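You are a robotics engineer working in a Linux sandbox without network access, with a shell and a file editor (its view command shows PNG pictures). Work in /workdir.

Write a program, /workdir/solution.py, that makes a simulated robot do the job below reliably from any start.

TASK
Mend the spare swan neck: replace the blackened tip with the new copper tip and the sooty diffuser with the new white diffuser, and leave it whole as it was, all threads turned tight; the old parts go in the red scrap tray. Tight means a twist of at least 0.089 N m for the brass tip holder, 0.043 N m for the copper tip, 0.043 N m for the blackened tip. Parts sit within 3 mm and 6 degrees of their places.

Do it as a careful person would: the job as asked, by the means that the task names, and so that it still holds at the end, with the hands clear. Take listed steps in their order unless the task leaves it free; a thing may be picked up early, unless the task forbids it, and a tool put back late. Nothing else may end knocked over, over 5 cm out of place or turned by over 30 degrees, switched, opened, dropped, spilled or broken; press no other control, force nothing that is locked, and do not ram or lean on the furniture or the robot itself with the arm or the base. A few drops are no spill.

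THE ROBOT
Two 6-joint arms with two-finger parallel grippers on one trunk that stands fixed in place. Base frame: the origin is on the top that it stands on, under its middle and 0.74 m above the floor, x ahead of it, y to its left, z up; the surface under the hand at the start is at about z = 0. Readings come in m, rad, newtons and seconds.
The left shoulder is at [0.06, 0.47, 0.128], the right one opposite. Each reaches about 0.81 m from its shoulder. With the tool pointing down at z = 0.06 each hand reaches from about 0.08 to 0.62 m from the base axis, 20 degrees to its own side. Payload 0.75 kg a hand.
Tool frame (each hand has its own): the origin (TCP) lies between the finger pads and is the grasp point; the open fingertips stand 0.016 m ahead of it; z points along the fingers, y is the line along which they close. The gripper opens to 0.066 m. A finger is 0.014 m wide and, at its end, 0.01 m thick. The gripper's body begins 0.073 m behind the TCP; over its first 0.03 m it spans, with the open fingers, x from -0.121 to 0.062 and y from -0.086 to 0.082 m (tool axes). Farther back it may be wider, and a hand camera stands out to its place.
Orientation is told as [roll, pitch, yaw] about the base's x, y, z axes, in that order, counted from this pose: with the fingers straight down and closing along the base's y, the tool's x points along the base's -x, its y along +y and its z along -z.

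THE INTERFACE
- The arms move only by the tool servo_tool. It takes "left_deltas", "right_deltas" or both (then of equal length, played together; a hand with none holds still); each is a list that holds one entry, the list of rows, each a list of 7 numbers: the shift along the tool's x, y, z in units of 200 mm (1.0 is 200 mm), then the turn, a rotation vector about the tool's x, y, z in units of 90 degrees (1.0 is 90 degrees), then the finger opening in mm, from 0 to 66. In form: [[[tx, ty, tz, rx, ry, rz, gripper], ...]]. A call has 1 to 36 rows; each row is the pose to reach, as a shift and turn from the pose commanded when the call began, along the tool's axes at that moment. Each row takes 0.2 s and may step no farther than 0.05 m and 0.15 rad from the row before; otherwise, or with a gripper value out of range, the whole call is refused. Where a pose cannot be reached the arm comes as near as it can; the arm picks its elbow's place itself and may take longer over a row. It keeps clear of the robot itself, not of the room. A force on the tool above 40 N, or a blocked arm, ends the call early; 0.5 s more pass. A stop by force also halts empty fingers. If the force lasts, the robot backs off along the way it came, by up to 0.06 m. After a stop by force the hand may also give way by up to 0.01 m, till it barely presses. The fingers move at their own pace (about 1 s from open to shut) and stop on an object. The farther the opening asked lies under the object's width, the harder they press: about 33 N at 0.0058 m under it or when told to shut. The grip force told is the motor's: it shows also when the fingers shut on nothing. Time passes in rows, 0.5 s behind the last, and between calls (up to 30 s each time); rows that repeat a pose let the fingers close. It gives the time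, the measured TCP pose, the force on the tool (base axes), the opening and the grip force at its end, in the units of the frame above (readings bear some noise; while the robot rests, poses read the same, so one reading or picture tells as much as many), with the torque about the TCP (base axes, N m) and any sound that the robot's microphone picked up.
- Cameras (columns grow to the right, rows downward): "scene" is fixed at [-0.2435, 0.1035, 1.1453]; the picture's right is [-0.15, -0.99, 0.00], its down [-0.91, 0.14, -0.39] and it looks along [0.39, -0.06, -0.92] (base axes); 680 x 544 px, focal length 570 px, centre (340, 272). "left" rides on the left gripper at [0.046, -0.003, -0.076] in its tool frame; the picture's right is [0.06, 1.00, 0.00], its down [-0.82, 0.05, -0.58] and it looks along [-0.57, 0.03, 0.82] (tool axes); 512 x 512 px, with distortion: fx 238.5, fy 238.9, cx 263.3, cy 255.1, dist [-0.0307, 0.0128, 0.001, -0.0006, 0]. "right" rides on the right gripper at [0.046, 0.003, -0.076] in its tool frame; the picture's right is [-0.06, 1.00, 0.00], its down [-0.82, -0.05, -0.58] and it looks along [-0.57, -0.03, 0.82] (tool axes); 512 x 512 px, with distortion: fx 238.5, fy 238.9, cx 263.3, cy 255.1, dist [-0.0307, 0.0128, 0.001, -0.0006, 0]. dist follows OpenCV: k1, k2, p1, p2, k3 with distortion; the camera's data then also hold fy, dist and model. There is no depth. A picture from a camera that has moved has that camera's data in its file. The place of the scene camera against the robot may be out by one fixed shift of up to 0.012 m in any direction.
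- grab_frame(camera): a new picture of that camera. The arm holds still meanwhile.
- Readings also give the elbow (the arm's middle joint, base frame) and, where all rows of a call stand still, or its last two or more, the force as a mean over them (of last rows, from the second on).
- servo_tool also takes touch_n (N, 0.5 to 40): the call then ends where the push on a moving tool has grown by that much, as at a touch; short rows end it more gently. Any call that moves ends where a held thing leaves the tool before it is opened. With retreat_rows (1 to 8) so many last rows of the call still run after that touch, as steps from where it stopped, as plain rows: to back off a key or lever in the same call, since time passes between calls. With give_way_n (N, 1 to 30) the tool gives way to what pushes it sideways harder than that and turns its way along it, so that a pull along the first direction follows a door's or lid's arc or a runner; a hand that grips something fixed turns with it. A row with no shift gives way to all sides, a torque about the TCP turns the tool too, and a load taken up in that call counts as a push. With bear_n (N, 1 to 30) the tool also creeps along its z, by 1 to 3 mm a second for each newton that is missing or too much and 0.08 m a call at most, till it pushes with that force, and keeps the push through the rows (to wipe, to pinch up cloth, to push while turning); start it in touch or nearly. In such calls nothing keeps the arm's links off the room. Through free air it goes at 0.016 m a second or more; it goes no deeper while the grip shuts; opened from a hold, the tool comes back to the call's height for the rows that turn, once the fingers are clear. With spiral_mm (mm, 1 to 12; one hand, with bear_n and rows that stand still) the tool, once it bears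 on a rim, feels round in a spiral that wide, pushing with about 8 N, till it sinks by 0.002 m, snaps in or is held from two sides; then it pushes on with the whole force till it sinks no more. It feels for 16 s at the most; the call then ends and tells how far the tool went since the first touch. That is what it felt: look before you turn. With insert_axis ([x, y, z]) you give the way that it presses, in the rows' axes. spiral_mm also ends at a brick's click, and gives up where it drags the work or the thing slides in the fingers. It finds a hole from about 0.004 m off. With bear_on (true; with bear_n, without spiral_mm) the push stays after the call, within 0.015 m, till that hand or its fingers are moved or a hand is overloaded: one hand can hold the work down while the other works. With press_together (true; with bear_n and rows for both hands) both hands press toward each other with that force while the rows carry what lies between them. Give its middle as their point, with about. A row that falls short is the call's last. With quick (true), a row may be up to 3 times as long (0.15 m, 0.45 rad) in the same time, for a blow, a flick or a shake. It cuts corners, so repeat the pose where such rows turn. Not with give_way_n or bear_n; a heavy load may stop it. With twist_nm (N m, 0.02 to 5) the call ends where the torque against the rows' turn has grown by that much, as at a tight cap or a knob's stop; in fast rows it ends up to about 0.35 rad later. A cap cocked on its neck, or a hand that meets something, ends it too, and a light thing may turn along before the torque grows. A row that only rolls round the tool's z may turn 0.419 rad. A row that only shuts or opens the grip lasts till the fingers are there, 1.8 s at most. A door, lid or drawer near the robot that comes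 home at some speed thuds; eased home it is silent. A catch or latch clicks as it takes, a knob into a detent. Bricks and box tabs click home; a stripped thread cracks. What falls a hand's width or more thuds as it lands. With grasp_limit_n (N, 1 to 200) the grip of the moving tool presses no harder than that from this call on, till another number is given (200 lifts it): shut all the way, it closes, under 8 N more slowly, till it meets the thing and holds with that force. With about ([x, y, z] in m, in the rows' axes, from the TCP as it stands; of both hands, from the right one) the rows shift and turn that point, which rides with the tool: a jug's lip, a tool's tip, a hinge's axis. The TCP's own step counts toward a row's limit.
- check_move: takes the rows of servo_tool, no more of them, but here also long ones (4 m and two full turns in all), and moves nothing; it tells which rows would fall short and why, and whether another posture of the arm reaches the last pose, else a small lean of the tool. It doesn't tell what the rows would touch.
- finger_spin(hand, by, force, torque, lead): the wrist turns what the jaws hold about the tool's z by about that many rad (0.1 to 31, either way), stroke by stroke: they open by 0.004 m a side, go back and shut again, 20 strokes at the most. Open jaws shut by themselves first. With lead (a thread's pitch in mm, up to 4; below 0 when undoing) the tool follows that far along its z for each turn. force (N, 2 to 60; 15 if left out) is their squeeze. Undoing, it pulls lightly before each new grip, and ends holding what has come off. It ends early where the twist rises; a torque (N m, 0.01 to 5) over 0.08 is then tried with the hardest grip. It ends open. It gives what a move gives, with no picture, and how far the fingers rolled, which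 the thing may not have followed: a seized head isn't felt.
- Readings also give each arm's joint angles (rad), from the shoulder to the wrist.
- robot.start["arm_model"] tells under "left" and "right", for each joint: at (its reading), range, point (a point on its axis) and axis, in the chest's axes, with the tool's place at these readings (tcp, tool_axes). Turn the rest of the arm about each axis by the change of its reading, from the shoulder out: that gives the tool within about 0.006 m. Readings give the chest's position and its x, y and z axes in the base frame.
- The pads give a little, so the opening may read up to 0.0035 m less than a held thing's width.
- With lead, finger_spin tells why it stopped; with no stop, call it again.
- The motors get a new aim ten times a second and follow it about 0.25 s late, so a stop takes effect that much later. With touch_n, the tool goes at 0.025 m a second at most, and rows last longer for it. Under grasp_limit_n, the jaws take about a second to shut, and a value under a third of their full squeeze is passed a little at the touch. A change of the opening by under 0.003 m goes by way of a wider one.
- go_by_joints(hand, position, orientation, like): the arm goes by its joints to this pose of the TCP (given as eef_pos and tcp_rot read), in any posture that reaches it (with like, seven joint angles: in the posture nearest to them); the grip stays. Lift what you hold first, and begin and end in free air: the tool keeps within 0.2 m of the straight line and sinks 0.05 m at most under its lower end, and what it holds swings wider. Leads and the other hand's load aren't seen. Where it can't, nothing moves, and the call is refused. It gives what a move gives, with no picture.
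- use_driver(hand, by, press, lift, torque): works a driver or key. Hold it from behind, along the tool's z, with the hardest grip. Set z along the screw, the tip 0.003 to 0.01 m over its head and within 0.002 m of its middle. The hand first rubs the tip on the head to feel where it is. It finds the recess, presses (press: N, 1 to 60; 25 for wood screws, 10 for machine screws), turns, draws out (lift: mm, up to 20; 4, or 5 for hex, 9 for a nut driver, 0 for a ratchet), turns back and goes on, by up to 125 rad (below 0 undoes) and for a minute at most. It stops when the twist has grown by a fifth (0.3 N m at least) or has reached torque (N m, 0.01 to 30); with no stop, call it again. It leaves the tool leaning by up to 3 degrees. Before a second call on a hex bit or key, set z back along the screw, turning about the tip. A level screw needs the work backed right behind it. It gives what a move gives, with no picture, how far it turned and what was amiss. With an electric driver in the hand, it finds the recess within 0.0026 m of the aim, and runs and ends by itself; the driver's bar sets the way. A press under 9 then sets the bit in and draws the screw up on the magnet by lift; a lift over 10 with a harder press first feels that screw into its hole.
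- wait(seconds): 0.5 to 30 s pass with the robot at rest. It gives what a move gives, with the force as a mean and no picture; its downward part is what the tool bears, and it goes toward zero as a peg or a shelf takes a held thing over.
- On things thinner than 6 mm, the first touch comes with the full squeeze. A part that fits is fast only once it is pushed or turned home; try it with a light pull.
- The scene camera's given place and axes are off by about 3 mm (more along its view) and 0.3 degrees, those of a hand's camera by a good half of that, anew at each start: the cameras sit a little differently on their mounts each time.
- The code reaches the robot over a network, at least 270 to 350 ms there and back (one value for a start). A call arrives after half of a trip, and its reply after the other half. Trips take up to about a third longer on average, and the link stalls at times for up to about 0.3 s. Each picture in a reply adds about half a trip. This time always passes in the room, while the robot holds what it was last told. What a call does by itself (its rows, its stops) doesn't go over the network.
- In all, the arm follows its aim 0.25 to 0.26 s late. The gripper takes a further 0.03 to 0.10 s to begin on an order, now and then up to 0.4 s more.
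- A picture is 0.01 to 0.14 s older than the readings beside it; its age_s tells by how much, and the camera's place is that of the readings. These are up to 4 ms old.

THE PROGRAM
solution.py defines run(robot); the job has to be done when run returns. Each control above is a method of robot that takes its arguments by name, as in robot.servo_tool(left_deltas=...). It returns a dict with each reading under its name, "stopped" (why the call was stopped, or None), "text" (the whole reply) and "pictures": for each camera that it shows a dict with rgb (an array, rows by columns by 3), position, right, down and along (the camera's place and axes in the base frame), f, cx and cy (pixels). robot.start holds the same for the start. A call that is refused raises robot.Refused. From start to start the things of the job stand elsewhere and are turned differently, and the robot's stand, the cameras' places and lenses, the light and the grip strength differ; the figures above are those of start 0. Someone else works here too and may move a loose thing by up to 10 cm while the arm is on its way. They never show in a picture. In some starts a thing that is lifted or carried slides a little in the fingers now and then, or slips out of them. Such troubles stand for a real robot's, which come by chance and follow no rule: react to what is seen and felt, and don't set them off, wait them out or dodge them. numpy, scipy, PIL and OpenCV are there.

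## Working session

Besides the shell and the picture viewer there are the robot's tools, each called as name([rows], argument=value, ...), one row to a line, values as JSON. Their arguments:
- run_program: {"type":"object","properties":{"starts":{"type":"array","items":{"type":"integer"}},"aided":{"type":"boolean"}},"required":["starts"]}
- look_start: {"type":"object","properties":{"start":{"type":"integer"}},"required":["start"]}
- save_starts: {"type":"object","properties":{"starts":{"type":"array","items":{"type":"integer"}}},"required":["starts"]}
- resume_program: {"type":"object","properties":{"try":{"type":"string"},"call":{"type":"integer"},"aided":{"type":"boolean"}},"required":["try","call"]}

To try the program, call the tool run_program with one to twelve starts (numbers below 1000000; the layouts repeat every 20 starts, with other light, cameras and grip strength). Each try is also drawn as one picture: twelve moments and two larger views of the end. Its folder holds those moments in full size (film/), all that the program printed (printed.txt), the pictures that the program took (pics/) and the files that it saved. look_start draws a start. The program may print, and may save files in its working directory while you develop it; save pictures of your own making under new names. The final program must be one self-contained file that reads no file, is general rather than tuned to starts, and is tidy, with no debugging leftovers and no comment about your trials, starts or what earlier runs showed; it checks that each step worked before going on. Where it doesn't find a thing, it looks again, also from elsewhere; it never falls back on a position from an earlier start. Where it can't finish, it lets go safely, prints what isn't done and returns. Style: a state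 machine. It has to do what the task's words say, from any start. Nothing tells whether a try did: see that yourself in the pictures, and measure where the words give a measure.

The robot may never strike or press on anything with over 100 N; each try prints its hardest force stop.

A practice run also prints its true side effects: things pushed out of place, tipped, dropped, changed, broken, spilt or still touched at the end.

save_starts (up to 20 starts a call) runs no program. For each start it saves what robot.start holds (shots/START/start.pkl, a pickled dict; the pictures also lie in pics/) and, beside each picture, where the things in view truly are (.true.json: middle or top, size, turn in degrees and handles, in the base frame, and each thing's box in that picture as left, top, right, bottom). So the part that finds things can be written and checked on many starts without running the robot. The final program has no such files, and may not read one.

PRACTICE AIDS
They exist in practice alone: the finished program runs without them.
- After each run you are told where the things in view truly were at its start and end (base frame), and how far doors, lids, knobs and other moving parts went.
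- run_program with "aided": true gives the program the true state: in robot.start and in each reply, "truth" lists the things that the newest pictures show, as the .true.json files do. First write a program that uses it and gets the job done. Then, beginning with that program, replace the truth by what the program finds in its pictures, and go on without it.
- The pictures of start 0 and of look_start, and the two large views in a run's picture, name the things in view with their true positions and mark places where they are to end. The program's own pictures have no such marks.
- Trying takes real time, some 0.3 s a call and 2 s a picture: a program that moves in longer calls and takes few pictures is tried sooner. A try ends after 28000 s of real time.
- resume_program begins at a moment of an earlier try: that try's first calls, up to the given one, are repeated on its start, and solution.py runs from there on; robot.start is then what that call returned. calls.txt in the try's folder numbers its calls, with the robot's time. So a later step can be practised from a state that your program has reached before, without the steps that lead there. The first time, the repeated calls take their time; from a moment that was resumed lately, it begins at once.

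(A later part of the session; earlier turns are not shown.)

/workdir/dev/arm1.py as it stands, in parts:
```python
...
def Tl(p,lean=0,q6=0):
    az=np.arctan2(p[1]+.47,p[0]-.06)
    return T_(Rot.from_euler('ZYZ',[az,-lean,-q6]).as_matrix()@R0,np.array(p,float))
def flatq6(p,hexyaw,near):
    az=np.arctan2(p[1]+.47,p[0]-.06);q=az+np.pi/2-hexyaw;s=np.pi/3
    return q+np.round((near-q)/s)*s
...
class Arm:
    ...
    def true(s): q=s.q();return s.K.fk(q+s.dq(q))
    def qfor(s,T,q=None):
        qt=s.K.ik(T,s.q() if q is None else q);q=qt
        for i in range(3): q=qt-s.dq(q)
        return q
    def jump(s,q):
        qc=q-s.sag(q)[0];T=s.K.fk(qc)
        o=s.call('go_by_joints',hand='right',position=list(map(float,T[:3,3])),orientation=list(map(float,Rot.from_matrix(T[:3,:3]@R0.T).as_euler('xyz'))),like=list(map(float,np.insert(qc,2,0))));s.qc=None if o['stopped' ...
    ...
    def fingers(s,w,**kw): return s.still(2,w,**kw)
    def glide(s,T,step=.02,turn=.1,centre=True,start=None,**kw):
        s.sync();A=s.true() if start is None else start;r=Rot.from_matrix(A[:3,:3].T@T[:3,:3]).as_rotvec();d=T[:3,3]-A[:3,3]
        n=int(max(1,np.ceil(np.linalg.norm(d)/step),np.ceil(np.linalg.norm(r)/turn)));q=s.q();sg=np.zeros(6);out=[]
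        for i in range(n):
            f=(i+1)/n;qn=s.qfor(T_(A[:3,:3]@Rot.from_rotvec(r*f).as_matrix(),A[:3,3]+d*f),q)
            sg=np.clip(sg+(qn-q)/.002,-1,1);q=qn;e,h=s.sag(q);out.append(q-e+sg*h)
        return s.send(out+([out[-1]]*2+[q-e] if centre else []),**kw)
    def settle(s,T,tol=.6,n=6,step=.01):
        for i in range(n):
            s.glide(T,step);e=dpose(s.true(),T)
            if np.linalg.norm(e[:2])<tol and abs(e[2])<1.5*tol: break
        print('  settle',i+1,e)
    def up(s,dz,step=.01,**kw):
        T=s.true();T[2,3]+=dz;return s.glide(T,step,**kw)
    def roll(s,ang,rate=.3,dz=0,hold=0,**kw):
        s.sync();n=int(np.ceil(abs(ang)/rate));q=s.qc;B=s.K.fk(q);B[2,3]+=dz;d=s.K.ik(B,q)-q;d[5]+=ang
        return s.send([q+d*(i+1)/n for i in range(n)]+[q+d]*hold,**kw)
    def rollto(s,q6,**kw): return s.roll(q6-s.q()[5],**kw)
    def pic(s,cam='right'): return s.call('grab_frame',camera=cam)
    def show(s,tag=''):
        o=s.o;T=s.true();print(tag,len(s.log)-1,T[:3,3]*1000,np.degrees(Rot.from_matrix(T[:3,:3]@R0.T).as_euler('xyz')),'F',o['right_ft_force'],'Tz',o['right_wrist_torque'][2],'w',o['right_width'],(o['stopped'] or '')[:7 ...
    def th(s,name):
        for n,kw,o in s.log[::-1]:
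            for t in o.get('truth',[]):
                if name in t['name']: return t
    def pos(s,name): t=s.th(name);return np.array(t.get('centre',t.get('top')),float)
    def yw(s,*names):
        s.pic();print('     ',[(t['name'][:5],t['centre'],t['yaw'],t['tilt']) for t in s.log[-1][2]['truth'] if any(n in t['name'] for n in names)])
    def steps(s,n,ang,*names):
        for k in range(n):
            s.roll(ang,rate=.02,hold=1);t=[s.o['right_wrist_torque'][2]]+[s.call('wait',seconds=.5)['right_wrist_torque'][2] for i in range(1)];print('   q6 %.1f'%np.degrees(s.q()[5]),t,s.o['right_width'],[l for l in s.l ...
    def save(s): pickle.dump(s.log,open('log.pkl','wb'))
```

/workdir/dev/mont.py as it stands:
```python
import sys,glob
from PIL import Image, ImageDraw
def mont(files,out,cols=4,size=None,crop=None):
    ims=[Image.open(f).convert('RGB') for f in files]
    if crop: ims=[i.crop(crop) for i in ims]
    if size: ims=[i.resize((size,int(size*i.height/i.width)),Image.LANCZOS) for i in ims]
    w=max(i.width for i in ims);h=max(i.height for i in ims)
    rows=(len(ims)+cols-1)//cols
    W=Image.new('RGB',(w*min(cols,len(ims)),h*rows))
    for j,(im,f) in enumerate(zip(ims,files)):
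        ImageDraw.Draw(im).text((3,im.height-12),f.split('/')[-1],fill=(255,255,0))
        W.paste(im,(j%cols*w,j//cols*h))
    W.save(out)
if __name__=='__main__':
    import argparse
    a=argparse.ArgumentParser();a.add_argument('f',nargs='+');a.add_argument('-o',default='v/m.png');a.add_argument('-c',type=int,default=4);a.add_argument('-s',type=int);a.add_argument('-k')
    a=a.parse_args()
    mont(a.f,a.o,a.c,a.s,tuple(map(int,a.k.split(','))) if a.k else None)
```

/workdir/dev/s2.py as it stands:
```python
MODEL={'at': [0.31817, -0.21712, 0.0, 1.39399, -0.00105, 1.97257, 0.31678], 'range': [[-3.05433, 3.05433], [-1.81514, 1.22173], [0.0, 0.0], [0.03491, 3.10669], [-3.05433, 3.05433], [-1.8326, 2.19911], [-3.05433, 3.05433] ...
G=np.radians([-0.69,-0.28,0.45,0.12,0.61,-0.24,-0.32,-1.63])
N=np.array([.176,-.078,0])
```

resume_program(try="020_start2", call=196, aided=true)

```text
start 2: the program ran to its end; ended at 495 s after 91 calls; force stops 0; side effects: tn holder is still touched; picture: runs/021_start2/film.png
truly, at the start (base frame, m): swan neck holder middle [0.197, -0.062, 0.075], turned -143.0 degrees; white diffuser middle [0.168, -0.227, 0.028], turned -92.0 degrees; copper tip middle [0.087, -0.198, 0.015], turned -148.0 degrees; nickel gas shroud middle [0.176, -0.078, 0.154], turned -143.0 degrees; blackened tip middle [0.176, -0.078, 0.179], turned -143.0 degrees; red scrap tray top [0.137, 0.149, 0.004], turned -69.0 degrees; spares board middle [0.167, -0.255, 0.013], turned -92.0 degrees; neck leaflet middle [0.449, -0.071, 0.133], turned -101.0 degrees
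truly, at the end (base frame, m): swan neck holder middle [0.179, -0.09, 0.077], turned -137.0 degrees; white diffuser middle [0.168, -0.227, 0.028], turned -92.0 degrees; brass tip holder middle [0.162, -0.106, 0.165], turned 122.0 degrees; copper tip middle [0.087, -0.198, 0.015], turned -148.0 degrees; nickel gas shroud middle [0.294, -0.268, 0.042], turned -145.0 degrees; blackened tip middle [0.128, 0.136, 0.009], turned 175.0 degrees; sooty diffuser middle [0.161, -0.106, 0.139], turned -137.0 degrees; red scrap tray top [0.137, 0.149, 0.004], turned -69.0 degrees; spares board middle [0.167, -0.255, 0.013], turned -92.0 degrees; neck leaflet middle [0.449, -0.071, 0.133], turned -101.0 degrees; red scrap tray middle [0.137, 0.149, 0.014], turned -69.0 degrees
39.0, 2)]
OFF 2 inhand [ 1.2 -1.  15.1]
  settle 6 [-5.2 -2.2 -2.4 -0.7  0.9  0.2]
      [('brass', [0.169, -0.093, 0.163], 121.0, 1), ('sooty', [0.169, -0.093, 0.137], -139.0, 1)]
down 62 [168.7 -95.4 177.6] [   0.    -1.3 -149. ] F [-8.4, -7.7, 14.6] Tz -0.03 w 0.0134  
      [('brass', [0.167, -0.094, 0.162], 122.0, 0), ('sooty', [0.167, -0.094, 0.136], -139.0, 0)]
r 64 [168.7 -95.2 177.1] [  1.1   0.  119.8] F [-7.5, -9.9, 10.3] Tz 0.03 w 0.0134  
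      [('brass', [0.167, -0.094, 0.162], 31.0, 0), ('sooty', [0.167, -0.094, 0.136], -139.0, 0)]
r 66 [168.8 -95.4 176.7] [-0.1  1.  28. ] F [-6.9, -9.2, 11.7] Tz 0.03 w 0.0134  
      [('brass', [0.167, -0.094, 0.161], -61.0, 0), ('sooty', [0.167, -0.094, 0.136], -139.0, 0)]
r 68 [168.8 -95.6 176.2] [ -0.9  -0.2 -63.5] F [-6.8, -9.1, 11.2] Tz 0.0 w 0.0134  
      [('brass', [0.167, -0.094, 0.161], -153.0, 0), ('sooty', [0.167, -0.094, 0.136], -139.0, 0)]
back 70 [168.5 -95.5 176.8] [   0.    -1.  -149.3] F [-8.9, -13.1, 11.8] Tz 0.03 w 0.0134  
      [('brass', [0.167, -0.094, 0.162], 121.0, 0), ('sooty', [0.167, -0.094, 0.136], -139.0, 0)]
up 72 [167.8 -98.2 181.3] [   0.8   -1.8 -149.1] F [-0.8, -5.7, -15.4] Tz 0.0 w 0.0134  
      [('brass', [0.167, -0.098, 0.166], 122.0, 2), ('sooty', [0.166, -0.098, 0.14], -138.0, 2)]
OFF -3 inhand [ 0.8 -0.2 15.3]
  settle 6 [-1.5 -4.4 -3.8 -1.2  0.4 -0.1]
      [('brass', [0.162, -0.102, 0.162], 123.0, 0), ('sooty', [0.162, -0.102, 0.136], -138.0, 0)]
down 81 [ 162.2 -103.   177.2] [   0.7   -0.8 -148.2] F [-4.0, -9.4, 14.3] Tz -0.03 w 0.0134  
      [('brass', [0.161, -0.102, 0.162], 123.0, 0), ('sooty', [0.161, -0.102, 0.136], -138.0, 0)]
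r 83 [ 162.4 -102.8  176.9] [  0.5   0.3 121.1] F [-2.9, -10.4, 7.4] Tz 0.04 w 0.0134  
      [('brass', [0.161, -0.102, 0.162], 32.0, 0), ('sooty', [0.161, -0.102, 0.136], -138.0, 0)]
r 85 [ 162.7 -102.8  176.5] [-0.4  0.4 29.4] F [-2.8, -10.7, 8.0] Tz 0.03 w 0.0134  
      [('brass', [0.161, -0.102, 0.161], -60.0, 0), ('sooty', [0.161, -0.102, 0.136], -138.0, 0)]
r 87 [ 162.6 -103.1  176.1] [ -0.4  -0.6 -62.5] F [-4.4, -12.6, 7.8] Tz 0.04 w 0.0134  
      [('brass', [0.161, -0.102, 0.161], -152.0, 0), ('sooty', [0.161, -0.102, 0.136], -138.0, 0)]
back 89 [ 162.2 -102.9  176.7] [   0.5   -0.6 -148.6] F [-3.4, -11.3, 14.6] Tz -0.07 w 0.0134  
      [('brass', [0.161, -0.102, 0.162], 122.0, 0), ('sooty', [0.162, -0.102, 0.136], -138.0, 0)]
up 91 [ 162.3 -106.6  179.6] [   1.4   -1.3 -148.6] F [-0.8, -4.9, -18.7] Tz -0.04 w 0.0134
```

```bash
cd /workdir; cut -c1-200 runs/021_start2/printed.txt | head -50
```

```text
      [('brass', [0.176, -0.079, 0.187], 121.0, 0), ('sooty', [0.176, -0.08, 0.136], -142.0, 0)]
      [('brass', [0.176, -0.079, 0.187], 121.0, 0), ('sooty', [0.176, -0.08, 0.136], -142.0, 0)]
OFF 0 inhand [ 1.2 -1.6 12.9]
  settle 2 [ 0.   0.  -0.2  0.1  0.1 -0.1]
      [('brass', [0.176, -0.08, 0.166], 121.0, 0), ('sooty', [0.176, -0.08, 0.136], -142.0, 0)]
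down 8 [176.9 -81.1 175. ] [  -0.1    0.2 -149.4] F [0.0, 0.8, 13.6] Tz 0.0 w 0.0134  
      [('brass', [0.175, -0.08, 0.162], 121.0, 0), ('sooty', [0.175, -0.08, 0.136], -142.0, 0)]
r 10 [176.9 -81.3 174.7] [ -0.2  -0.1 119.7] F [-1.3, -3.2, 7.6] Tz 0.05 w 0.0134  
      [('brass', [0.175, -0.08, 0.162], 30.0, 0), ('sooty', [0.175, -0.08, 0.136], -142.0, 0)]
r 12 [176.8 -81.3 174.2] [ 0.1 -0.2 28.1] F [-0.8, -0.4, 6.8] Tz 0.04 w 0.0134  
      [('brass', [0.175, -0.08, 0.161], -61.0, 0), ('sooty', [0.175, -0.08, 0.136], -142.0, 0)]
r 14 [176.9 -81.3 173.9] [  0.2   0.1 -63.5] F [1.0, 2.5, 10.3] Tz 0.02 w 0.0134  
      [('brass', [0.175, -0.08, 0.161], -153.0, 0), ('sooty', [0.175, -0.08, 0.136], -142.0, 0)]
back 16 [177.  -81.4 174.7] [  -0.1    0.3 -149.6] F [0.0, 0.4, 10.8] Tz -0.03 w 0.0134  
      [('brass', [0.175, -0.08, 0.162], 121.0, 0), ('sooty', [0.175, -0.08, 0.136], -142.0, 0)]
up 18 [176.8 -82.2 187.9] [  -0.3    0.3 -149.5] F [1.1, 0.7, 0.4] Tz 0.0 w 0.0134  
      [('brass', [0.176, -0.081, 0.175], 121.0, 0), ('sooty', [0.175, -0.08, 0.136], -142.0, 0)]
OFF 1 inhand [ 0.8 -1.2 12.9]
  settle 3 [ 0.1 -0.4  0.8 -0.1 -0.1 -0.1]
      [('brass', [0.176, -0.08, 0.167], 121.0, 0), ('sooty', [0.175, -0.08, 0.136], -142.0, 0)]
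down 24 [177.  -81.3 174.8] [  -0.1    0.1 -149.1] F [0.1, -2.5, 8.2] Tz 0.04 w 0.0134  
      [('brass', [0.175, -0.08, 0.162], 122.0, 0), ('sooty', [0.176, -0.08, 0.136], -142.0, 0)]
r 26 [177.  -81.3 174.5] [ -0.1  -0.1 119.9] F [0.6, -1.4, 12.3] Tz 0.03 w 0.0134  
      [('brass', [0.175, -0.08, 0.162], 31.0, 0), ('sooty', [0.176, -0.08, 0.136], -142.0, 0)]
r 28 [176.8 -81.4 174. ] [ 0.2 -0.3 28. ] F [-0.3, 1.3, 8.7] Tz 0.0 w 0.0134  
      [('brass', [0.175, -0.08, 0.161], -62.0, 0), ('sooty', [0.176, -0.08, 0.136], -142.0, 0)]
r 30 [176.9 -81.3 173.6] [  0.2   0.2 -63.8] F [0.0, 1.1, 6.7] Tz 0.02 w 0.0134  
      [('brass', [0.175, -0.08, 0.161], -153.0, 0), ('sooty', [0.176, -0.08, 0.136], -142.0, 0)]
back 32 [176.9 -81.3 174.4] [  -0.5    0.1 -149.7] F [-0.4, 0.0, 10.1] Tz -0.04 w 0.0134  
      [('brass', [0.175, -0.08, 0.162], 121.0, 0), ('sooty', [0.176, -0.08, 0.136], -142.0, 0)]
up 34 [176.9 -84.3 179.5] [   0.4   -0.7 -149.8] F [-1.3, -4.7, -17.8] Tz 0.01 w 0.0134  
      [('brass', [0.176, -0.083, 0.165], 121.0, 2), ('sooty', [0.175, -0.084, 0.139], -140.0, 2)]
OFF -1.5 inhand [ 0.9 -1.3 14.5]
  settle 6 [-1.1 -2.1 -3.3 -0.8  0.3  0. ]
      [('brass', [0.172, -0.086, 0.162], 122.0, 0), ('sooty', [0.172, -0.086, 0.136], -140.0, 0)]
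down 43 [173.2 -87.7 177. ] [   0.3   -0.2 -149. ] F [-0.6, -1.3, 4.8] Tz -0.03 w 0.0134  
      [('brass', [0.172, -0.086, 0.162], 122.0, 0), ('sooty', [0.172, -0.086, 0.136], -140.0, 0)]
r 45 [173.3 -87.5 176.8] [ -0.   -0.1 120. ] F [-1.8, -1.7, 3.5] Tz -0.04 w 0.0134  
      [('brass', [0.172, -0.086, 0.162], 31.0, 0), ('sooty', [0.172, -0.086, 0.136], -140.0, 0)]
r 47 [173.5 -87.6 176.5] [ 0.1 -0.2 28.2] F [-0.4, 0.8, -0.5] Tz 0.0 w 0.0134  
      [('brass', [0.172, -0.086, 0.161], -61.0, 0), ('sooty', [0.172, -0.086, 0.136], -140.0, 0)]
r 49 [173.6 -87.7 175.9] [  0.1   0.1 -63.3] F [-1.6, -1.4, 4.5] Tz 0.01 w 0.0134  
      [('brass', [0.172, -0.086, 0.161], -153.0, 0), ('sooty', [0.172, -0.086, 0.136], -140.0, 0)]
back 51 [173.2 -87.7 177. ] [  -0.3    0.1 -149.5] F [-1.1, -2.7, 0.9] Tz 0.0 w 0.0134  
      [('brass', [0.172, -0.086, 0.162], 121.0, 0), ('sooty', [0.172, -0.086, 0.136], -140.0, 0)]
up 53 [173.2 -91.  181.1] [   0.7   -0.6 -149.6] F [-1.7, -4.8, -16.8] Tz -0.03 w 0.0134  
      [('brass', [0.172, -0.09, 0.166], 121.0, 2), ('sooty', [0.172, -0.091, 0.14], -139.0, 2)]
OFF 2 inhand [ 1.2 -1.  15.1]
  settle 6 [-5.2 -2.2 -2.4 -0.7  0.9  0.2]
      [('brass', [0.169, -0.093, 0.163], 121.0, 1), ('sooty', [0.169, -0.093, 0.137], -139.0, 1)]
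```

```bash
cd /workdir; cat dev/arm1.py dev/s2.py - > solution.py <<'EOF'
def run(robot):
    a=Arm(robot,MODEL,G);a.rollto(0);a.yw('brass','sooty')
    for off in ((0,0),(1.5,0),(-2,0),(0,2.5),(3,0),(0,-3.5),(-4.5,0),(6,0)):
        a.yw('brass','sooty');n=a.pos('sooty');h=a.pos('brass');T=a.true();d=T[:3,3]-h;print('OFF',off,'inhand',d*1000)
        p=n+d+[off[0]/1000,off[1]/1000,0]
        a.settle(Tl([p[0],p[1],.163+d[2]+.002],0,0),tol=.5);a.yw('brass','sooty')
        a.glide(Tl([p[0],p[1],.163+d[2]-.002],0,0),.001,centre=False);a.show('down');a.yw('brass','sooty')
        a.up(.008,.002)
    a.save()
EOF
```

```text
(no output)
```

resume_program(try="020_start2", call=196, aided=true)

```text
start 2: the program ran to its end; ended at 430 s after 65 calls; force stops 0; side effects: tn holder is still touched; picture: runs/022_start2/film.png
truly, at the start (base frame, m): swan neck holder middle [0.197, -0.062, 0.075], turned -143.0 degrees; white diffuser middle [0.168, -0.227, 0.028], turned -92.0 degrees; copper tip middle [0.087, -0.198, 0.015], turned -148.0 degrees; nickel gas shroud middle [0.176, -0.078, 0.154], turned -143.0 degrees; blackened tip middle [0.176, -0.078, 0.179], turned -143.0 degrees; red scrap tray top [0.137, 0.149, 0.004], turned -69.0 degrees; spares board middle [0.167, -0.255, 0.013], turned -92.0 degrees; neck leaflet middle [0.449, -0.071, 0.133], turned -101.0 degrees
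truly, at the end (base frame, m): swan neck holder middle [0.195, -0.066, 0.075], turned -140.0 degrees; white diffuser middle [0.168, -0.227, 0.028], turned -92.0 degrees; brass tip holder middle [0.182, -0.083, 0.172], turned -17.0 degrees; copper tip middle [0.087, -0.198, 0.015], turned -148.0 degrees; blackened tip middle [0.128, 0.136, 0.009], turned 175.0 degrees; sooty diffuser middle [0.176, -0.083, 0.136], turned -140.0 degrees; red scrap tray top [0.137, 0.149, 0.004], turned -69.0 degrees; spares board middle [0.167, -0.255, 0.013], turned -92.0 degrees; neck leaflet middle [0.449, -0.071, 0.133], turned -101.0 degrees; red scrap tray middle [0.137, 0.149, 0.014], turned -69.0 degrees
.176, -0.082, 0.136], -141.0, 0)]
down 24 [176.4 -83.2 175.2] [ 0.1 -0.1 73.2] F [1.4, 2.6, 9.2] Tz 0.0 w 0.0134  
      [('brass', [0.175, -0.082, 0.162], -16.0, 0), ('sooty', [0.176, -0.082, 0.136], -141.0, 0)]
      [('brass', [0.175, -0.081, 0.171], -16.0, 0), ('sooty', [0.176, -0.083, 0.136], -140.0, 0)]
OFF (0, 2.5) inhand [ 1.4 -1.9 13.5]
  settle 4 [-0.3  0.2  0.1 -0.   0.   0.1]
      [('brass', [0.176, -0.081, 0.165], -16.0, 0), ('sooty', [0.176, -0.083, 0.136], -140.0, 0)]
down 33 [176.5 -83.7 175.1] [ 0.   0.3 73.2] F [-1.1, -0.9, 8.6] Tz 0.01 w 0.0134  
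      [('brass', [0.175, -0.082, 0.162], -16.0, 0), ('sooty', [0.176, -0.082, 0.136], -140.0, 0)]
      [('brass', [0.175, -0.082, 0.171], -16.0, 0), ('sooty', [0.176, -0.083, 0.136], -140.0, 0)]
OFF (3, 0) inhand [ 1.5 -1.3 12.9]
  settle 2 [-0.4  0.1  0.2 -0.   0.  -0. ]
      [('brass', [0.179, -0.083, 0.165], -17.0, 0), ('sooty', [0.176, -0.083, 0.136], -140.0, 0)]
down 40 [179.9 -84.6 175.9] [ 0.  -0.  72.6] F [-0.5, -1.0, 11.6] Tz -0.03 w 0.0134  
      [('brass', [0.179, -0.083, 0.163], -17.0, 1), ('sooty', [0.176, -0.083, 0.136], -140.0, 0)]
      [('brass', [0.179, -0.083, 0.171], -17.0, 1), ('sooty', [0.176, -0.083, 0.136], -140.0, 0)]
OFF (0, -3.5) inhand [ 0.7 -1.6 13.3]
  settle 5 [ 0.4  0.3 -0.1  0.1 -0.   0. ]
      [('brass', [0.176, -0.086, 0.165], -16.0, 0), ('sooty', [0.176, -0.083, 0.136], -140.0, 0)]
down 50 [177.  -88.1 175.6] [ 0.  -0.1 73. ] F [-0.6, 0.3, 10.5] Tz 0.0 w 0.0134  
      [('brass', [0.176, -0.086, 0.162], -16.0, 0), ('sooty', [0.176, -0.083, 0.136], -140.0, 0)]
      [('brass', [0.176, -0.086, 0.172], -16.0, 1), ('sooty', [0.176, -0.083, 0.136], -140.0, 0)]
OFF (-4.5, 0) inhand [ 0.8 -1.7 13.2]
  settle 2 [-0.3 -0.  -0.1 -0.2  0.1 -0.1]
      [('brass', [0.171, -0.083, 0.165], -16.0, 0), ('sooty', [0.176, -0.083, 0.136], -140.0, 0)]
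down 57 [172.  -84.9 175.5] [ 0.  -0.1 73.6] F [1.2, 1.1, 8.3] Tz -0.03 w 0.0134  
      [('brass', [0.171, -0.083, 0.163], -16.0, 1), ('sooty', [0.176, -0.083, 0.136], -140.0, 0)]
      [('brass', [0.171, -0.084, 0.172], -16.0, 1), ('sooty', [0.176, -0.083, 0.136], -140.0, 0)]
OFF (6, 0) inhand [ 1.1 -1.2 12.7]
  settle 1 [-0.   0.1 -0.  -0.2 -0.1  0.1]
      [('brass', [0.182, -0.083, 0.165], -17.0, 0), ('sooty', [0.176, -0.083, 0.136], -140.0, 0)]
down 63 [183.1 -84.6 175.8] [-0.1 -0.  72.4] F [0.6, 2.3, 4.5] Tz -0.01 w 0.0134  
      [('brass', [0.182, -0.083, 0.163], -17.0, 0), ('sooty', [0.176, -0.083, 0.136], -140.0, 0)]
```

```bash
cd /workdir; cut -c1-200 runs/022_start2/printed.txt | head -14; python3 dev/mont.py $(ls runs/022_start2/pics/*.png | head -12) -c 4 -s 400 -k 176,136,356,316 -o v/m.png
```

```text
      [('brass', [0.176, -0.079, 0.187], -16.0, 0), ('sooty', [0.176, -0.08, 0.136], -142.0, 0)]
      [('brass', [0.176, -0.079, 0.187], -16.0, 0), ('sooty', [0.176, -0.08, 0.136], -142.0, 0)]
OFF (0, 0) inhand [ 1.3 -1.5 12.8]
  settle 3 [ 0.  -0.   0.1  0.  -0.1  0. ]
      [('brass', [0.176, -0.08, 0.165], -16.0, 0), ('sooty', [0.176, -0.08, 0.136], -142.0, 0)]
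down 9 [176.8 -81.6 175.1] [ 0.  -0.1 73.3] F [-2.2, -2.4, 6.4] Tz -0.02 w 0.0134  
      [('brass', [0.175, -0.08, 0.162], -16.0, 0), ('sooty', [0.176, -0.08, 0.136], -142.0, 0)]
      [('brass', [0.176, -0.08, 0.171], -16.0, 0), ('sooty', [0.175, -0.081, 0.136], -141.0, 0)]
OFF (1.5, 0) inhand [ 1.  -1.2 13.5]
  settle 3 [-0.1 -0.4  0.5 -0.   0.   0.1]
      [('brass', [0.176, -0.081, 0.166], -16.0, 0), ('sooty', [0.175, -0.081, 0.136], -141.0, 0)]
down 17 [176.9 -82.5 175. ] [ 0.1 -0.1 73.2] F [-1.2, -0.1, 11.8] Tz -0.01 w 0.0134  
      [('brass', [0.175, -0.081, 0.162], -16.0, 0), ('sooty', [0.176, -0.081, 0.136], -141.0, 0)]
      [('brass', [0.175, -0.082, 0.17], -16.0, 0), ('sooty', [0.176, -0.082, 0.136], -141.0, 0)]
```

View /workdir/v/m.png

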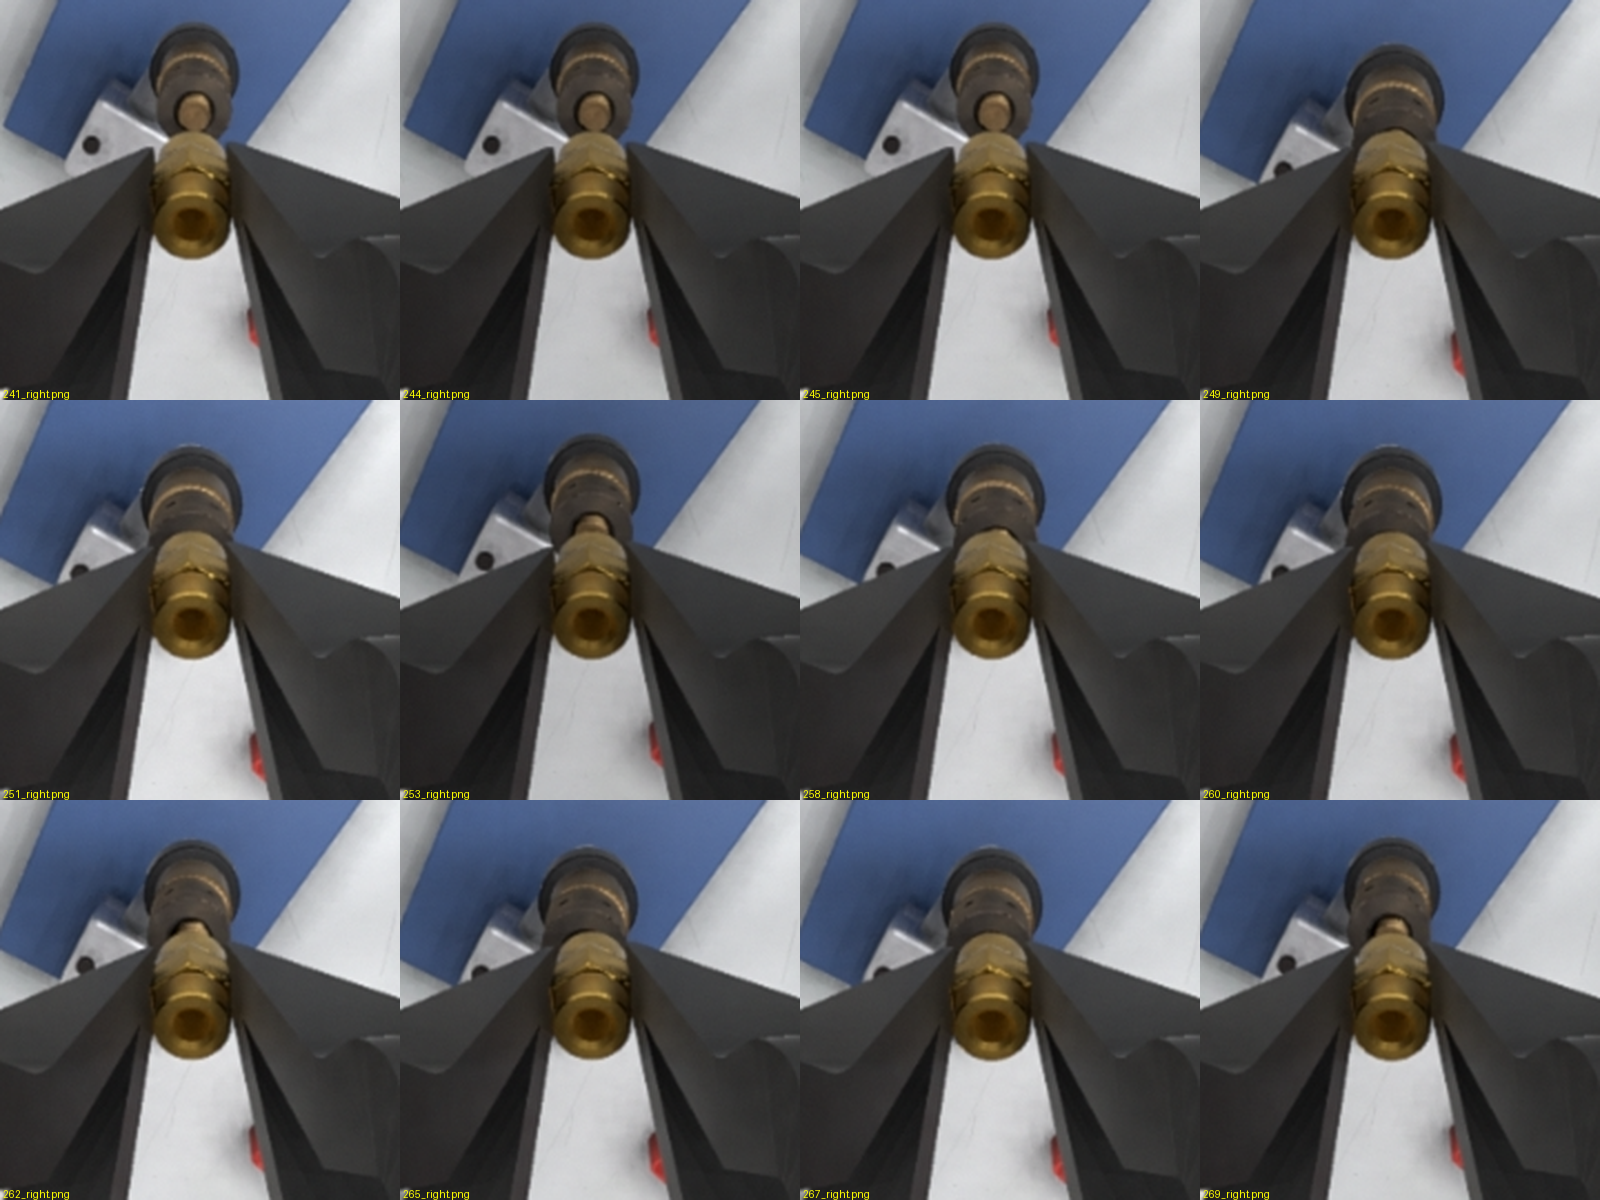

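```bash
cd /workdir; cat >> dev/arm1.py <<'EOF'
def over(a,p,z,q6=0,lean=0,H=.25):
    T=a.true()
    if T[2,3]<H-.01: T[2,3]=H;a.glide(T,.025)
    q=a.qfor(Tl([p[0],p[1],H],lean,0),np.array([np.arctan2(p[1]+.47,p[0]-.06),.2,1.4,0,1.5,0]));q[5]+=q6;a.jump(q)
    if z<H: a.glide(Tl([p[0],p[1],z],lean,q6),.025)
def press(a,T):
    a.glide(T,.0015,centre=False);a.show('press');a.jump(a.q());a.show('relax')
def screw(a,name,ang,n,pitch):
    for k in range(n):
        a.fingers(30);a.roll(-ang,.4);a.fingers(0);a.roll(ang,.1,dz=-pitch*ang/6.28,twist_nm=.12);a.show('r');a.yw(name)
        if a.o['stopped']: break
EOF
cat dev/arm1.py dev/s2.py - > solution.py <<'EOF'
def run(robot):
    a=Arm(robot,MODEL,G);a.pic();off=np.array([.001,-.001,0])
    park=np.array([.27,-.38])
    over(a,park,.035);press(a,Tl([*park,.023]));a.fingers(30);a.yw('brass');a.up(.05);a.yw('brass')
    over(a,N,.2);a.yw('sooty');n=a.pos('sooty')+off;a.settle(Tl([n[0],n[1],.147]),.8);a.fingers(0);a.show('grip');a.yw('sooty')
    a.up(.006,.002);a.show('up');a.yw('sooty');a.up(.025,.004);a.show('up');a.yw('sooty')
    over(a,[.137,.15],.04,0,.4,.23);press(a,Tl([.137,.15,.024],.4));a.fingers(30);a.yw('sooty')
    over(a,[.168,-.227],.08);a.yw('white');w=a.pos('white');a.settle(Tl([w[0],w[1],.039]),.8);a.yw('white');a.fingers(0);a.show('grip');a.yw('white')
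    a.up(.006,.002);a.show('up');a.yw('white','spares');a.up(.025,.004);a.show('up');a.yw('white')
    over(a,n,.19);a.yw('white');d=a.true()[:3,3]-a.pos('white');print('inhand',d*1000);n=n-off
    a.settle(Tl([n[0]+d[0],n[1]+d[1],.158+d[2]+.003]));a.yw('white');press(a,Tl([n[0]+d[0],n[1]+d[1],.136+d[2]-.002]));a.yw('white','swan');a.fingers(35);a.yw('white','swan')
    over(a,park,.07);a.yw('brass');h=a.pos('brass');q6=flatq6(h,np.radians(a.th('brass')['yaw']),0);a.settle(Tl([h[0],h[1],.024],0,q6),.8);a.fingers(0);a.show('grip');a.yw('brass')
    over(a,n,.2,-2.1);a.yw('brass','white');d=a.true()[:3,3]-a.pos('brass');print('inhand',d*1000);n=a.pos('white')
    a.settle(Tl([n[0]+d[0],n[1]+d[1],.163+d[2]+.003],0,-2.1));press(a,Tl([n[0]+d[0],n[1]+d[1],.162+d[2]-.002],0,-2.1));a.yw('brass')
    a.roll(4*np.pi/3,.2,dz=-.002);a.show('r');a.yw('brass')
    screw(a,'brass',4*np.pi/3,8,.00125)
    a.save()
EOF
```

```text
(no output)
```

resume_program(try="020_start2", call=196, aided=true)

```text
start 2: the program crashed; ended at 388 s after 28 calls; force stops 0; side effects: tn old diffuser is still touched; picture: runs/023_start2/film.png
truly, at the start (base frame, m): swan neck holder middle [0.197, -0.062, 0.075], turned -143.0 degrees; white diffuser middle [0.168, -0.227, 0.028], turned -92.0 degrees; copper tip middle [0.087, -0.198, 0.015], turned -148.0 degrees; nickel gas shroud middle [0.176, -0.078, 0.154], turned -143.0 degrees; blackened tip middle [0.176, -0.078, 0.179], turned -143.0 degrees; red scrap tray top [0.137, 0.149, 0.004], turned -69.0 degrees; spares board middle [0.167, -0.255, 0.013], turned -92.0 degrees; neck leaflet middle [0.449, -0.071, 0.133], turned -101.0 degrees
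truly, at the end (base frame, m): swan neck holder middle [0.196, -0.064, 0.075], turned -142.0 degrees; brass tip holder middle [0.271, -0.378, 0.013], turned -66.0 degrees; copper tip middle [0.087, -0.198, 0.015], turned -148.0 degrees; nickel gas shroud middle [0.294, -0.268, 0.042], turned -145.0 degrees; blackened tip middle [0.128, 0.136, 0.009], turned 175.0 degrees; sooty diffuser middle [0.132, 0.13, 0.221], turned -135.0 degrees; red scrap tray top [0.137, 0.149, 0.004], turned -69.0 degrees; red scrap tray middle [0.137, 0.149, 0.014], turned -69.0 degrees; neck leaflet middle [0.449, -0.071, 0.133], turned -101.0 degrees; spares board middle [0.167, -0.255, 0.013], turned -92.0 degrees
press 6 [ 269.6 -380.5   26.4] [-0.1  0.1 23.1] F [-8.1, -4.3, 28.3] Tz -0.02 w 0.0134  
relax 7 [ 269.8 -380.4   26.6] [-0.1 -0.  23.1] F [-1.5, -0.8, 3.6] Tz 0.0 w 0.0134  
      [('brass', [0.271, -0.378, 0.013], -66.0, 0)]
      [('brass', [0.271, -0.378, 0.013], -66.0, 0)]
      [('sooty', [0.176, -0.08, 0.136], -142.0, 0)]
  settle 4 [-0.2 -0.3  0.1 -0.1  0.  -0.1]
grip 20 [176.9 -81.2 147.5] [ 0.   0.1 73.1] F [0.3, -0.7, -0.7] Tz 0.01 w 0.0184  
      [('sooty', [0.175, -0.08, 0.136], -142.0, 0)]
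up 22 [176.8 -81.2 154.4] [ 0.  -0.1 73.1] F [0.8, 1.7, -0.1] Tz 0.0 w 0.0184  
      [('sooty', [0.175, -0.08, 0.143], -142.0, 0)]
up 24 [176.7 -80.8 180.8] [ 0.  -0.4 73.2] F [0.6, 0.1, 0.4] Tz 0.0 w 0.0184  
      [('sooty', [0.175, -0.08, 0.169], -142.0, 0)]
Traceback (most recent call last):
  File "solution.py", line 135, in run
    over(a,[.137,.15],.04,0,.4,.23);press(a,Tl([.137,.15,.024],.4));a.fingers(30);a.yw('sooty')
    ~~~~^^^^^^^^^^^^^^^^^^^^^^^^^^^
  File "solution.py", line 119, in over
    if z<H: a.glide(Tl([p[0],p[1],z],lean,q6),.025)
            ~~~~~~~^^^^^^^^^^^^^^^^^^^^^^^^^^^^^^^^
  File "solution.py", line 89, in glide
    return s.send(out+([out[-1]]*2+[q-e] if centre else []),**kw)
           ~~~~~~^^^^^^^^^^^^^^^^^^^^^^^^^^^^^^^^^^^^^^^^^^^^^^^^
  File "solution.py", line 74, in send
    o=s.call('servo_tool',right_deltas=[rows],**kw);s.qc=part[-1]
  File "solution.py", line 45, in call
    o=getattr(s.r,name)(**kw)
Refused: row 3 steps farther than a row can; nothing moved
```

```bash
cd /workdir; cut -c1-200 runs/023_start2/printed.txt | head -44
```

```text
press 6 [ 269.6 -380.5   26.4] [-0.1  0.1 23.1] F [-8.1, -4.3, 28.3] Tz -0.02 w 0.0134  
relax 7 [ 269.8 -380.4   26.6] [-0.1 -0.  23.1] F [-1.5, -0.8, 3.6] Tz 0.0 w 0.0134  
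      [('brass', [0.271, -0.378, 0.013], -66.0, 0)]
      [('brass', [0.271, -0.378, 0.013], -66.0, 0)]
      [('sooty', [0.176, -0.08, 0.136], -142.0, 0)]
  settle 4 [-0.2 -0.3  0.1 -0.1  0.  -0.1]
grip 20 [176.9 -81.2 147.5] [ 0.   0.1 73.1] F [0.3, -0.7, -0.7] Tz 0.01 w 0.0184  
      [('sooty', [0.175, -0.08, 0.136], -142.0, 0)]
up 22 [176.8 -81.2 154.4] [ 0.  -0.1 73.1] F [0.8, 1.7, -0.1] Tz 0.0 w 0.0184  
      [('sooty', [0.175, -0.08, 0.143], -142.0, 0)]
up 24 [176.7 -80.8 180.8] [ 0.  -0.4 73.2] F [0.6, 0.1, 0.4] Tz 0.0 w 0.0184  
      [('sooty', [0.175, -0.08, 0.169], -142.0, 0)]
Traceback (most recent call last):
  File "solution.py", line 135, in run
    over(a,[.137,.15],.04,0,.4,.23);press(a,Tl([.137,.15,.024],.4));a.fingers(30);a.yw('sooty')
    ~~~~^^^^^^^^^^^^^^^^^^^^^^^^^^^
  File "solution.py", line 119, in over
    if z<H: a.glide(Tl([p[0],p[1],z],lean,q6),.025)
            ~~~~~~~^^^^^^^^^^^^^^^^^^^^^^^^^^^^^^^^
  File "solution.py", line 89, in glide
    return s.send(out+([out[-1]]*2+[q-e] if centre else []),**kw)
           ~~~~~~^^^^^^^^^^^^^^^^^^^^^^^^^^^^^^^^^^^^^^^^^^^^^^^^
  File "solution.py", line 74, in send
    o=s.call('servo_tool',right_deltas=[rows],**kw);s.qc=part[-1]
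  File "solution.py", line 45, in call
    o=getattr(s.r,name)(**kw)
Refused: row 3 steps farther than a row can; nothing moved
```

```bash
cd /workdir; grep -n "" runs/023_start2/calls.txt | sed -n 218,226p; cat >> dev/arm1.py <<'EOF'
def totray(a,p,z):
    T=a.true();T[2,3]=.24;a.glide(T,.025)
    a.glide(Tl([p[0],p[1]-.03,.15],.5),.03);a.glide(Tl([p[0],p[1],z+.015],.5),.02)
    a.glide(Tl([p[0],p[1],z-.01],.5),.002,touch_n=5,centre=False);a.show('touch');a.jump(a.q());a.fingers(30);a.glide(Tl([p[0],p[1]-.03,.15],.5),.03);a.pic();a.glide(Tl([N[0],N[1]+.05,.25]),.03)
EOF
cat dev/arm1.py dev/s2.py - > solution.py <<'EOF'
def run(robot):
    a=Arm(robot,MODEL,G);a.pic();off=np.array([.001,-.001,0]);n=np.array([.176,-.08,0])
    park=np.array([.27,-.38])
    totray(a,[.137,.16],.024);a.yw('sooty')
    over(a,[.168,-.227],.08);a.yw('white');w=a.pos('white');a.settle(Tl([w[0],w[1],.039]),.8);a.yw('white');a.fingers(0);a.show('grip');a.yw('white')
    a.up(.006,.002);a.show('up');a.yw('white','spares');a.up(.025,.004);a.show('up');a.yw('white')
    over(a,n,.19);a.yw('white');d=a.true()[:3,3]-a.pos('white');print('inhand',d*1000)
    a.settle(Tl([n[0]+d[0],n[1]+d[1],.158+d[2]+.003]));a.yw('white');press(a,Tl([n[0]+d[0],n[1]+d[1],.136+d[2]-.001]));a.yw('white','swan');a.fingers(35);a.yw('white','swan')
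    over(a,park,.07);a.yw('brass');h=a.pos('brass');q6=flatq6(h,np.radians(a.th('brass')['yaw']),0);a.settle(Tl([h[0],h[1],.024],0,q6),.8);a.fingers(0);a.show('grip');a.yw('brass')
    over(a,n,.2,-2.1);a.yw('brass','white');d=a.true()[:3,3]-a.pos('brass');print('inhand',d*1000);n=a.pos('white')
    a.settle(Tl([n[0]+d[0],n[1]+d[1],.163+d[2]+.003],0,-2.1));press(a,Tl([n[0]+d[0],n[1]+d[1],.162+d[2]-.002],0,-2.1));a.yw('brass')
    a.roll(4*np.pi/3,.2,dz=-.002);a.show('r');a.yw('brass')
    screw(a,'brass',4*np.pi/3,8,.00125)
    a.save()
EOF
```

```text
218:218 379.3 s servo_tool
219:219 379.7 s grab_frame
220:220 382.9 s servo_tool
221:221 383.2 s grab_frame
222:222 385.3 s servo_tool
223:223 387.2 s go_by_joints
```

resume_program(try="023_start2", call=221, aided=true)

```text
start 2: the program ran to its end; ended at 573 s after 89 calls; force stops 0; side effects: tn holder is still touched; picture: runs/024_start2/film.png
truly, at the start (base frame, m): swan neck holder middle [0.197, -0.062, 0.075], turned -143.0 degrees; white diffuser middle [0.168, -0.227, 0.028], turned -92.0 degrees; copper tip middle [0.087, -0.198, 0.015], turned -148.0 degrees; nickel gas shroud middle [0.176, -0.078, 0.154], turned -143.0 degrees; blackened tip middle [0.176, -0.078, 0.179], turned -143.0 degrees; red scrap tray top [0.137, 0.149, 0.004], turned -69.0 degrees; spares board middle [0.167, -0.255, 0.013], turned -92.0 degrees; neck leaflet middle [0.449, -0.071, 0.133], turned -101.0 degrees
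truly, at the end (base frame, m): swan neck holder middle [0.193, -0.063, 0.075], turned -139.0 degrees; white diffuser middle [0.173, -0.081, 0.136], turned -84.0 degrees; brass tip holder middle [0.173, -0.081, 0.157], turned 76.0 degrees; copper tip middle [0.087, -0.198, 0.015], turned -148.0 degrees; nickel gas shroud middle [0.294, -0.268, 0.042], turned -145.0 degrees; blackened tip middle [0.128, 0.136, 0.009], turned 175.0 degrees; sooty diffuser middle [0.131, 0.175, 0.012], turned -131.0 degrees; red scrap tray top [0.137, 0.149, 0.004], turned -69.0 degrees; spares board middle [0.167, -0.254, 0.013], turned -91.0 degrees; neck leaflet middle [0.449, -0.071, 0.133], turned -101.0 degrees; red scrap tray middle [0.137, 0.149, 0.014], turned -69.0 degrees
]
up 20 [ 167.9 -227.1   45.8] [-0.1 -0.2 66. ] F [0.2, 0.9, -0.7] Tz 0.04 w 0.0182  
      [('white', [0.167, -0.225, 0.035], -93.0, 0), ('spare', [0.167, -0.254, 0.013], -91.0, 0)]
up 22 [ 168.2 -226.8   71.1] [-0.2 -0.4 66. ] F [1.1, 1.1, -0.4] Tz -0.01 w 0.0182  
      [('white', [0.167, -0.226, 0.061], -93.0, 1)]
      [('white', [0.175, -0.08, 0.179], -86.0, 0)]
inhand [ 1.4 -0.4 10.3]
  settle 2 [ 0.5 -0.2 -0.2  0.1 -0.   0.1]
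      [('white', [0.176, -0.08, 0.16], -86.0, 0)]
press 31 [177.9 -81.  146.7] [ 0.1  0.3 73.2] F [0.2, -1.0, 12.9] Tz -0.02 w 0.0182  
relax 32 [177.8 -80.9 146.8] [ 0.1  0.2 73.3] F [-0.8, -0.1, -0.8] Tz -0.03 w 0.0182  
      [('swan ', [0.196, -0.064, 0.075], -142.0, 0), ('white', [0.176, -0.081, 0.136], -86.0, 0)]
      [('swan ', [0.196, -0.064, 0.075], -142.0, 0), ('white', [0.176, -0.081, 0.136], -86.0, 0)]
      [('brass', [0.271, -0.378, 0.013], -66.0, 0)]
  settle 2 [ 0.6 -0.5 -0.1 -0.  -0.1  0. ]
grip 42 [ 271.7 -378.8   23.9] [-0. -0. 24.] F [0.3, 0.5, 1.1] Tz 0.05 w 0.0137  
      [('brass', [0.271, -0.377, 0.013], -65.0, 0)]
      [('white', [0.176, -0.081, 0.136], -86.0, 0), ('brass', [0.178, -0.079, 0.19], 104.0, 1)]
inhand [-1.4 -2.1  9.8]
  settle 2 [-0.3  0.3  0.5  0.  -0.   0. ]
press 50 [174.4 -82.8 171.9] [  -0.2    0.1 -166.2] F [-0.7, -0.5, 7.4] Tz -0.01 w 0.0137  
relax 51 [174.3 -82.7 172. ] [  -0.2    0.1 -166.2] F [-0.3, 0.7, 0.1] Tz 0.04 w 0.0137  
      [('brass', [0.175, -0.081, 0.162], 105.0, 0)]
r 53 [176.  -83.7 171.5] [  0.4  -0.2 -45.7] F [-1.4, -3.1, 0.6] Tz 0.01 w 0.0137  
      [('brass', [0.173, -0.08, 0.161], -135.0, 0)]
r 59 [173.9 -81.5 170.1] [  0.5   0.1 -45.6] F [0.4, 6.6, -3.1] Tz -0.01 w 0.014  
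      [('brass', [0.173, -0.081, 0.16], -14.0, 0)]
r 65 [174.5 -82.  169.3] [  0.4   0.1 -45.8] F [-0.3, 1.4, -0.1] Tz 0.01 w 0.0139  
      [('brass', [0.173, -0.081, 0.16], 106.0, 0)]
r 71 [174.1 -81.9 168. ] [  0.5   0.1 -45.4] F [1.2, 4.7, -0.6] Tz 0.02 w 0.0136  
      [('brass', [0.173, -0.081, 0.159], -134.0, 0)]
r 77 [174.3 -81.8 167. ] [  0.4   0.  -45.7] F [0.8, 4.0, -0.6] Tz 0.07 w 0.0139  
      [('brass', [0.173, -0.081, 0.158], -14.0, 0)]
r 83 [174.7 -82.2 166.5] [  0.5   0.1 -45.8] F [-0.7, 1.3, -0.1] Tz 0.02 w 0.0137  
      [('brass', [0.173, -0.081, 0.157], 106.0, 0)]
r 88 [173.9 -81.8 166.4] [ -0.5  -0.  163.7] F [-0.1, 1.4, 1.9] Tz -0.13 w 0.0136 stopped in row 6 (right hand): the torque grew by the amount asked; th 
      [('brass', [0.173, -0.081, 0.157], 76.0, 0)]
```

```bash
cd /workdir; cut -c1-200 runs/024_start2/printed.txt | head -30
```

```text
touch 6 [136.5 160.8  25. ] [ -0.  -28.8  83. ] F [-0.2, 0.1, 3.3] Tz 0.01 w 0.0181 stopped in row 11 (right hand): the force on the tool changed by as mu 
      [('sooty', [0.131, 0.175, 0.012], -131.0, 0)]
      [('white', [0.168, -0.227, 0.028], -92.0, 0)]
  settle 1 [-0.2 -0.6 -0.3 -0.2 -0.  -0. ]
      [('white', [0.168, -0.227, 0.028], -92.0, 0)]
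grip 18 [ 167.9 -227.4   38.7] [-0.1  0.  65.9] F [0.9, 0.8, 0.5] Tz 0.03 w 0.0182  
      [('white', [0.167, -0.226, 0.028], -93.0, 0)]
up 20 [ 167.9 -227.1   45.8] [-0.1 -0.2 66. ] F [0.2, 0.9, -0.7] Tz 0.04 w 0.0182  
      [('white', [0.167, -0.225, 0.035], -93.0, 0), ('spare', [0.167, -0.254, 0.013], -91.0, 0)]
up 22 [ 168.2 -226.8   71.1] [-0.2 -0.4 66. ] F [1.1, 1.1, -0.4] Tz -0.01 w 0.0182  
      [('white', [0.167, -0.226, 0.061], -93.0, 1)]
      [('white', [0.175, -0.08, 0.179], -86.0, 0)]
inhand [ 1.4 -0.4 10.3]
  settle 2 [ 0.5 -0.2 -0.2  0.1 -0.   0.1]
      [('white', [0.176, -0.08, 0.16], -86.0, 0)]
press 31 [177.9 -81.  146.7] [ 0.1  0.3 73.2] F [0.2, -1.0, 12.9] Tz -0.02 w 0.0182  
relax 32 [177.8 -80.9 146.8] [ 0.1  0.2 73.3] F [-0.8, -0.1, -0.8] Tz -0.03 w 0.0182  
      [('swan ', [0.196, -0.064, 0.075], -142.0, 0), ('white', [0.176, -0.081, 0.136], -86.0, 0)]
      [('swan ', [0.196, -0.064, 0.075], -142.0, 0), ('white', [0.176, -0.081, 0.136], -86.0, 0)]
      [('brass', [0.271, -0.378, 0.013], -66.0, 0)]
  settle 2 [ 0.6 -0.5 -0.1 -0.  -0.1  0. ]
grip 42 [ 271.7 -378.8   23.9] [-0. -0. 24.] F [0.3, 0.5, 1.1] Tz 0.05 w 0.0137  
      [('brass', [0.271, -0.377, 0.013], -65.0, 0)]
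      [('white', [0.176, -0.081, 0.136], -86.0, 0), ('brass', [0.178, -0.079, 0.19], 104.0, 1)]
inhand [-1.4 -2.1  9.8]
  settle 2 [-0.3  0.3  0.5  0.  -0.   0. ]
press 50 [174.4 -82.8 171.9] [  -0.2    0.1 -166.2] F [-0.7, -0.5, 7.4] Tz -0.01 w 0.0137  
relax 51 [174.3 -82.7 172. ] [  -0.2    0.1 -166.2] F [-0.3, 0.7, 0.1] Tz 0.04 w 0.0137  
      [('brass', [0.175, -0.081, 0.162], 105.0, 0)]
r 53 [176.  -83.7 171.5] [  0.4  -0.2 -45.7] F [-1.4, -3.1, 0.6] Tz 0.01 w 0.0137  
```

```bash
cd /workdir; tail -1 runs/024_start2/calls.txt; cat dev/arm1.py dev/s2.py - > solution.py <<'EOF'
def run(robot):
    a=Arm(robot,MODEL,G);a.pic()
    a.steps(4,.06,'brass');a.fingers(30);a.yw('brass')
    c=np.array([.087,-.198]);over(a,c,.08);a.yw('copper');a.settle(Tl([c[0],c[1],.026]),.8);a.yw('copper');a.fingers(0);a.show('grip');a.yw('copper')
    n=a.pos('brass');over(a,n,.22,-2.3);a.yw('copper','brass');d=a.true()[:3,3]-a.pos('copper');print('inhand',d*1000);n=a.pos('brass')
    a.settle(Tl([n[0]+d[0],n[1]+d[1],.185+d[2]+.003],0,-2.3));a.yw('copper');press(a,Tl([n[0]+d[0],n[1]+d[1],.183+d[2]-.002],0,-2.3));a.yw('copper')
    a.roll(1.5*np.pi,.2,dz=-.002);a.show('r');a.yw('copper')
    screw(a,'copper',1.5*np.pi,4,.001)
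    a.fingers(30);a.roll(-3,.4);a.fingers(0)
    a.steps(24,.15,'copper','brass')
    a.save()
EOF
```

```text
310 572.4 s grab_frame
```

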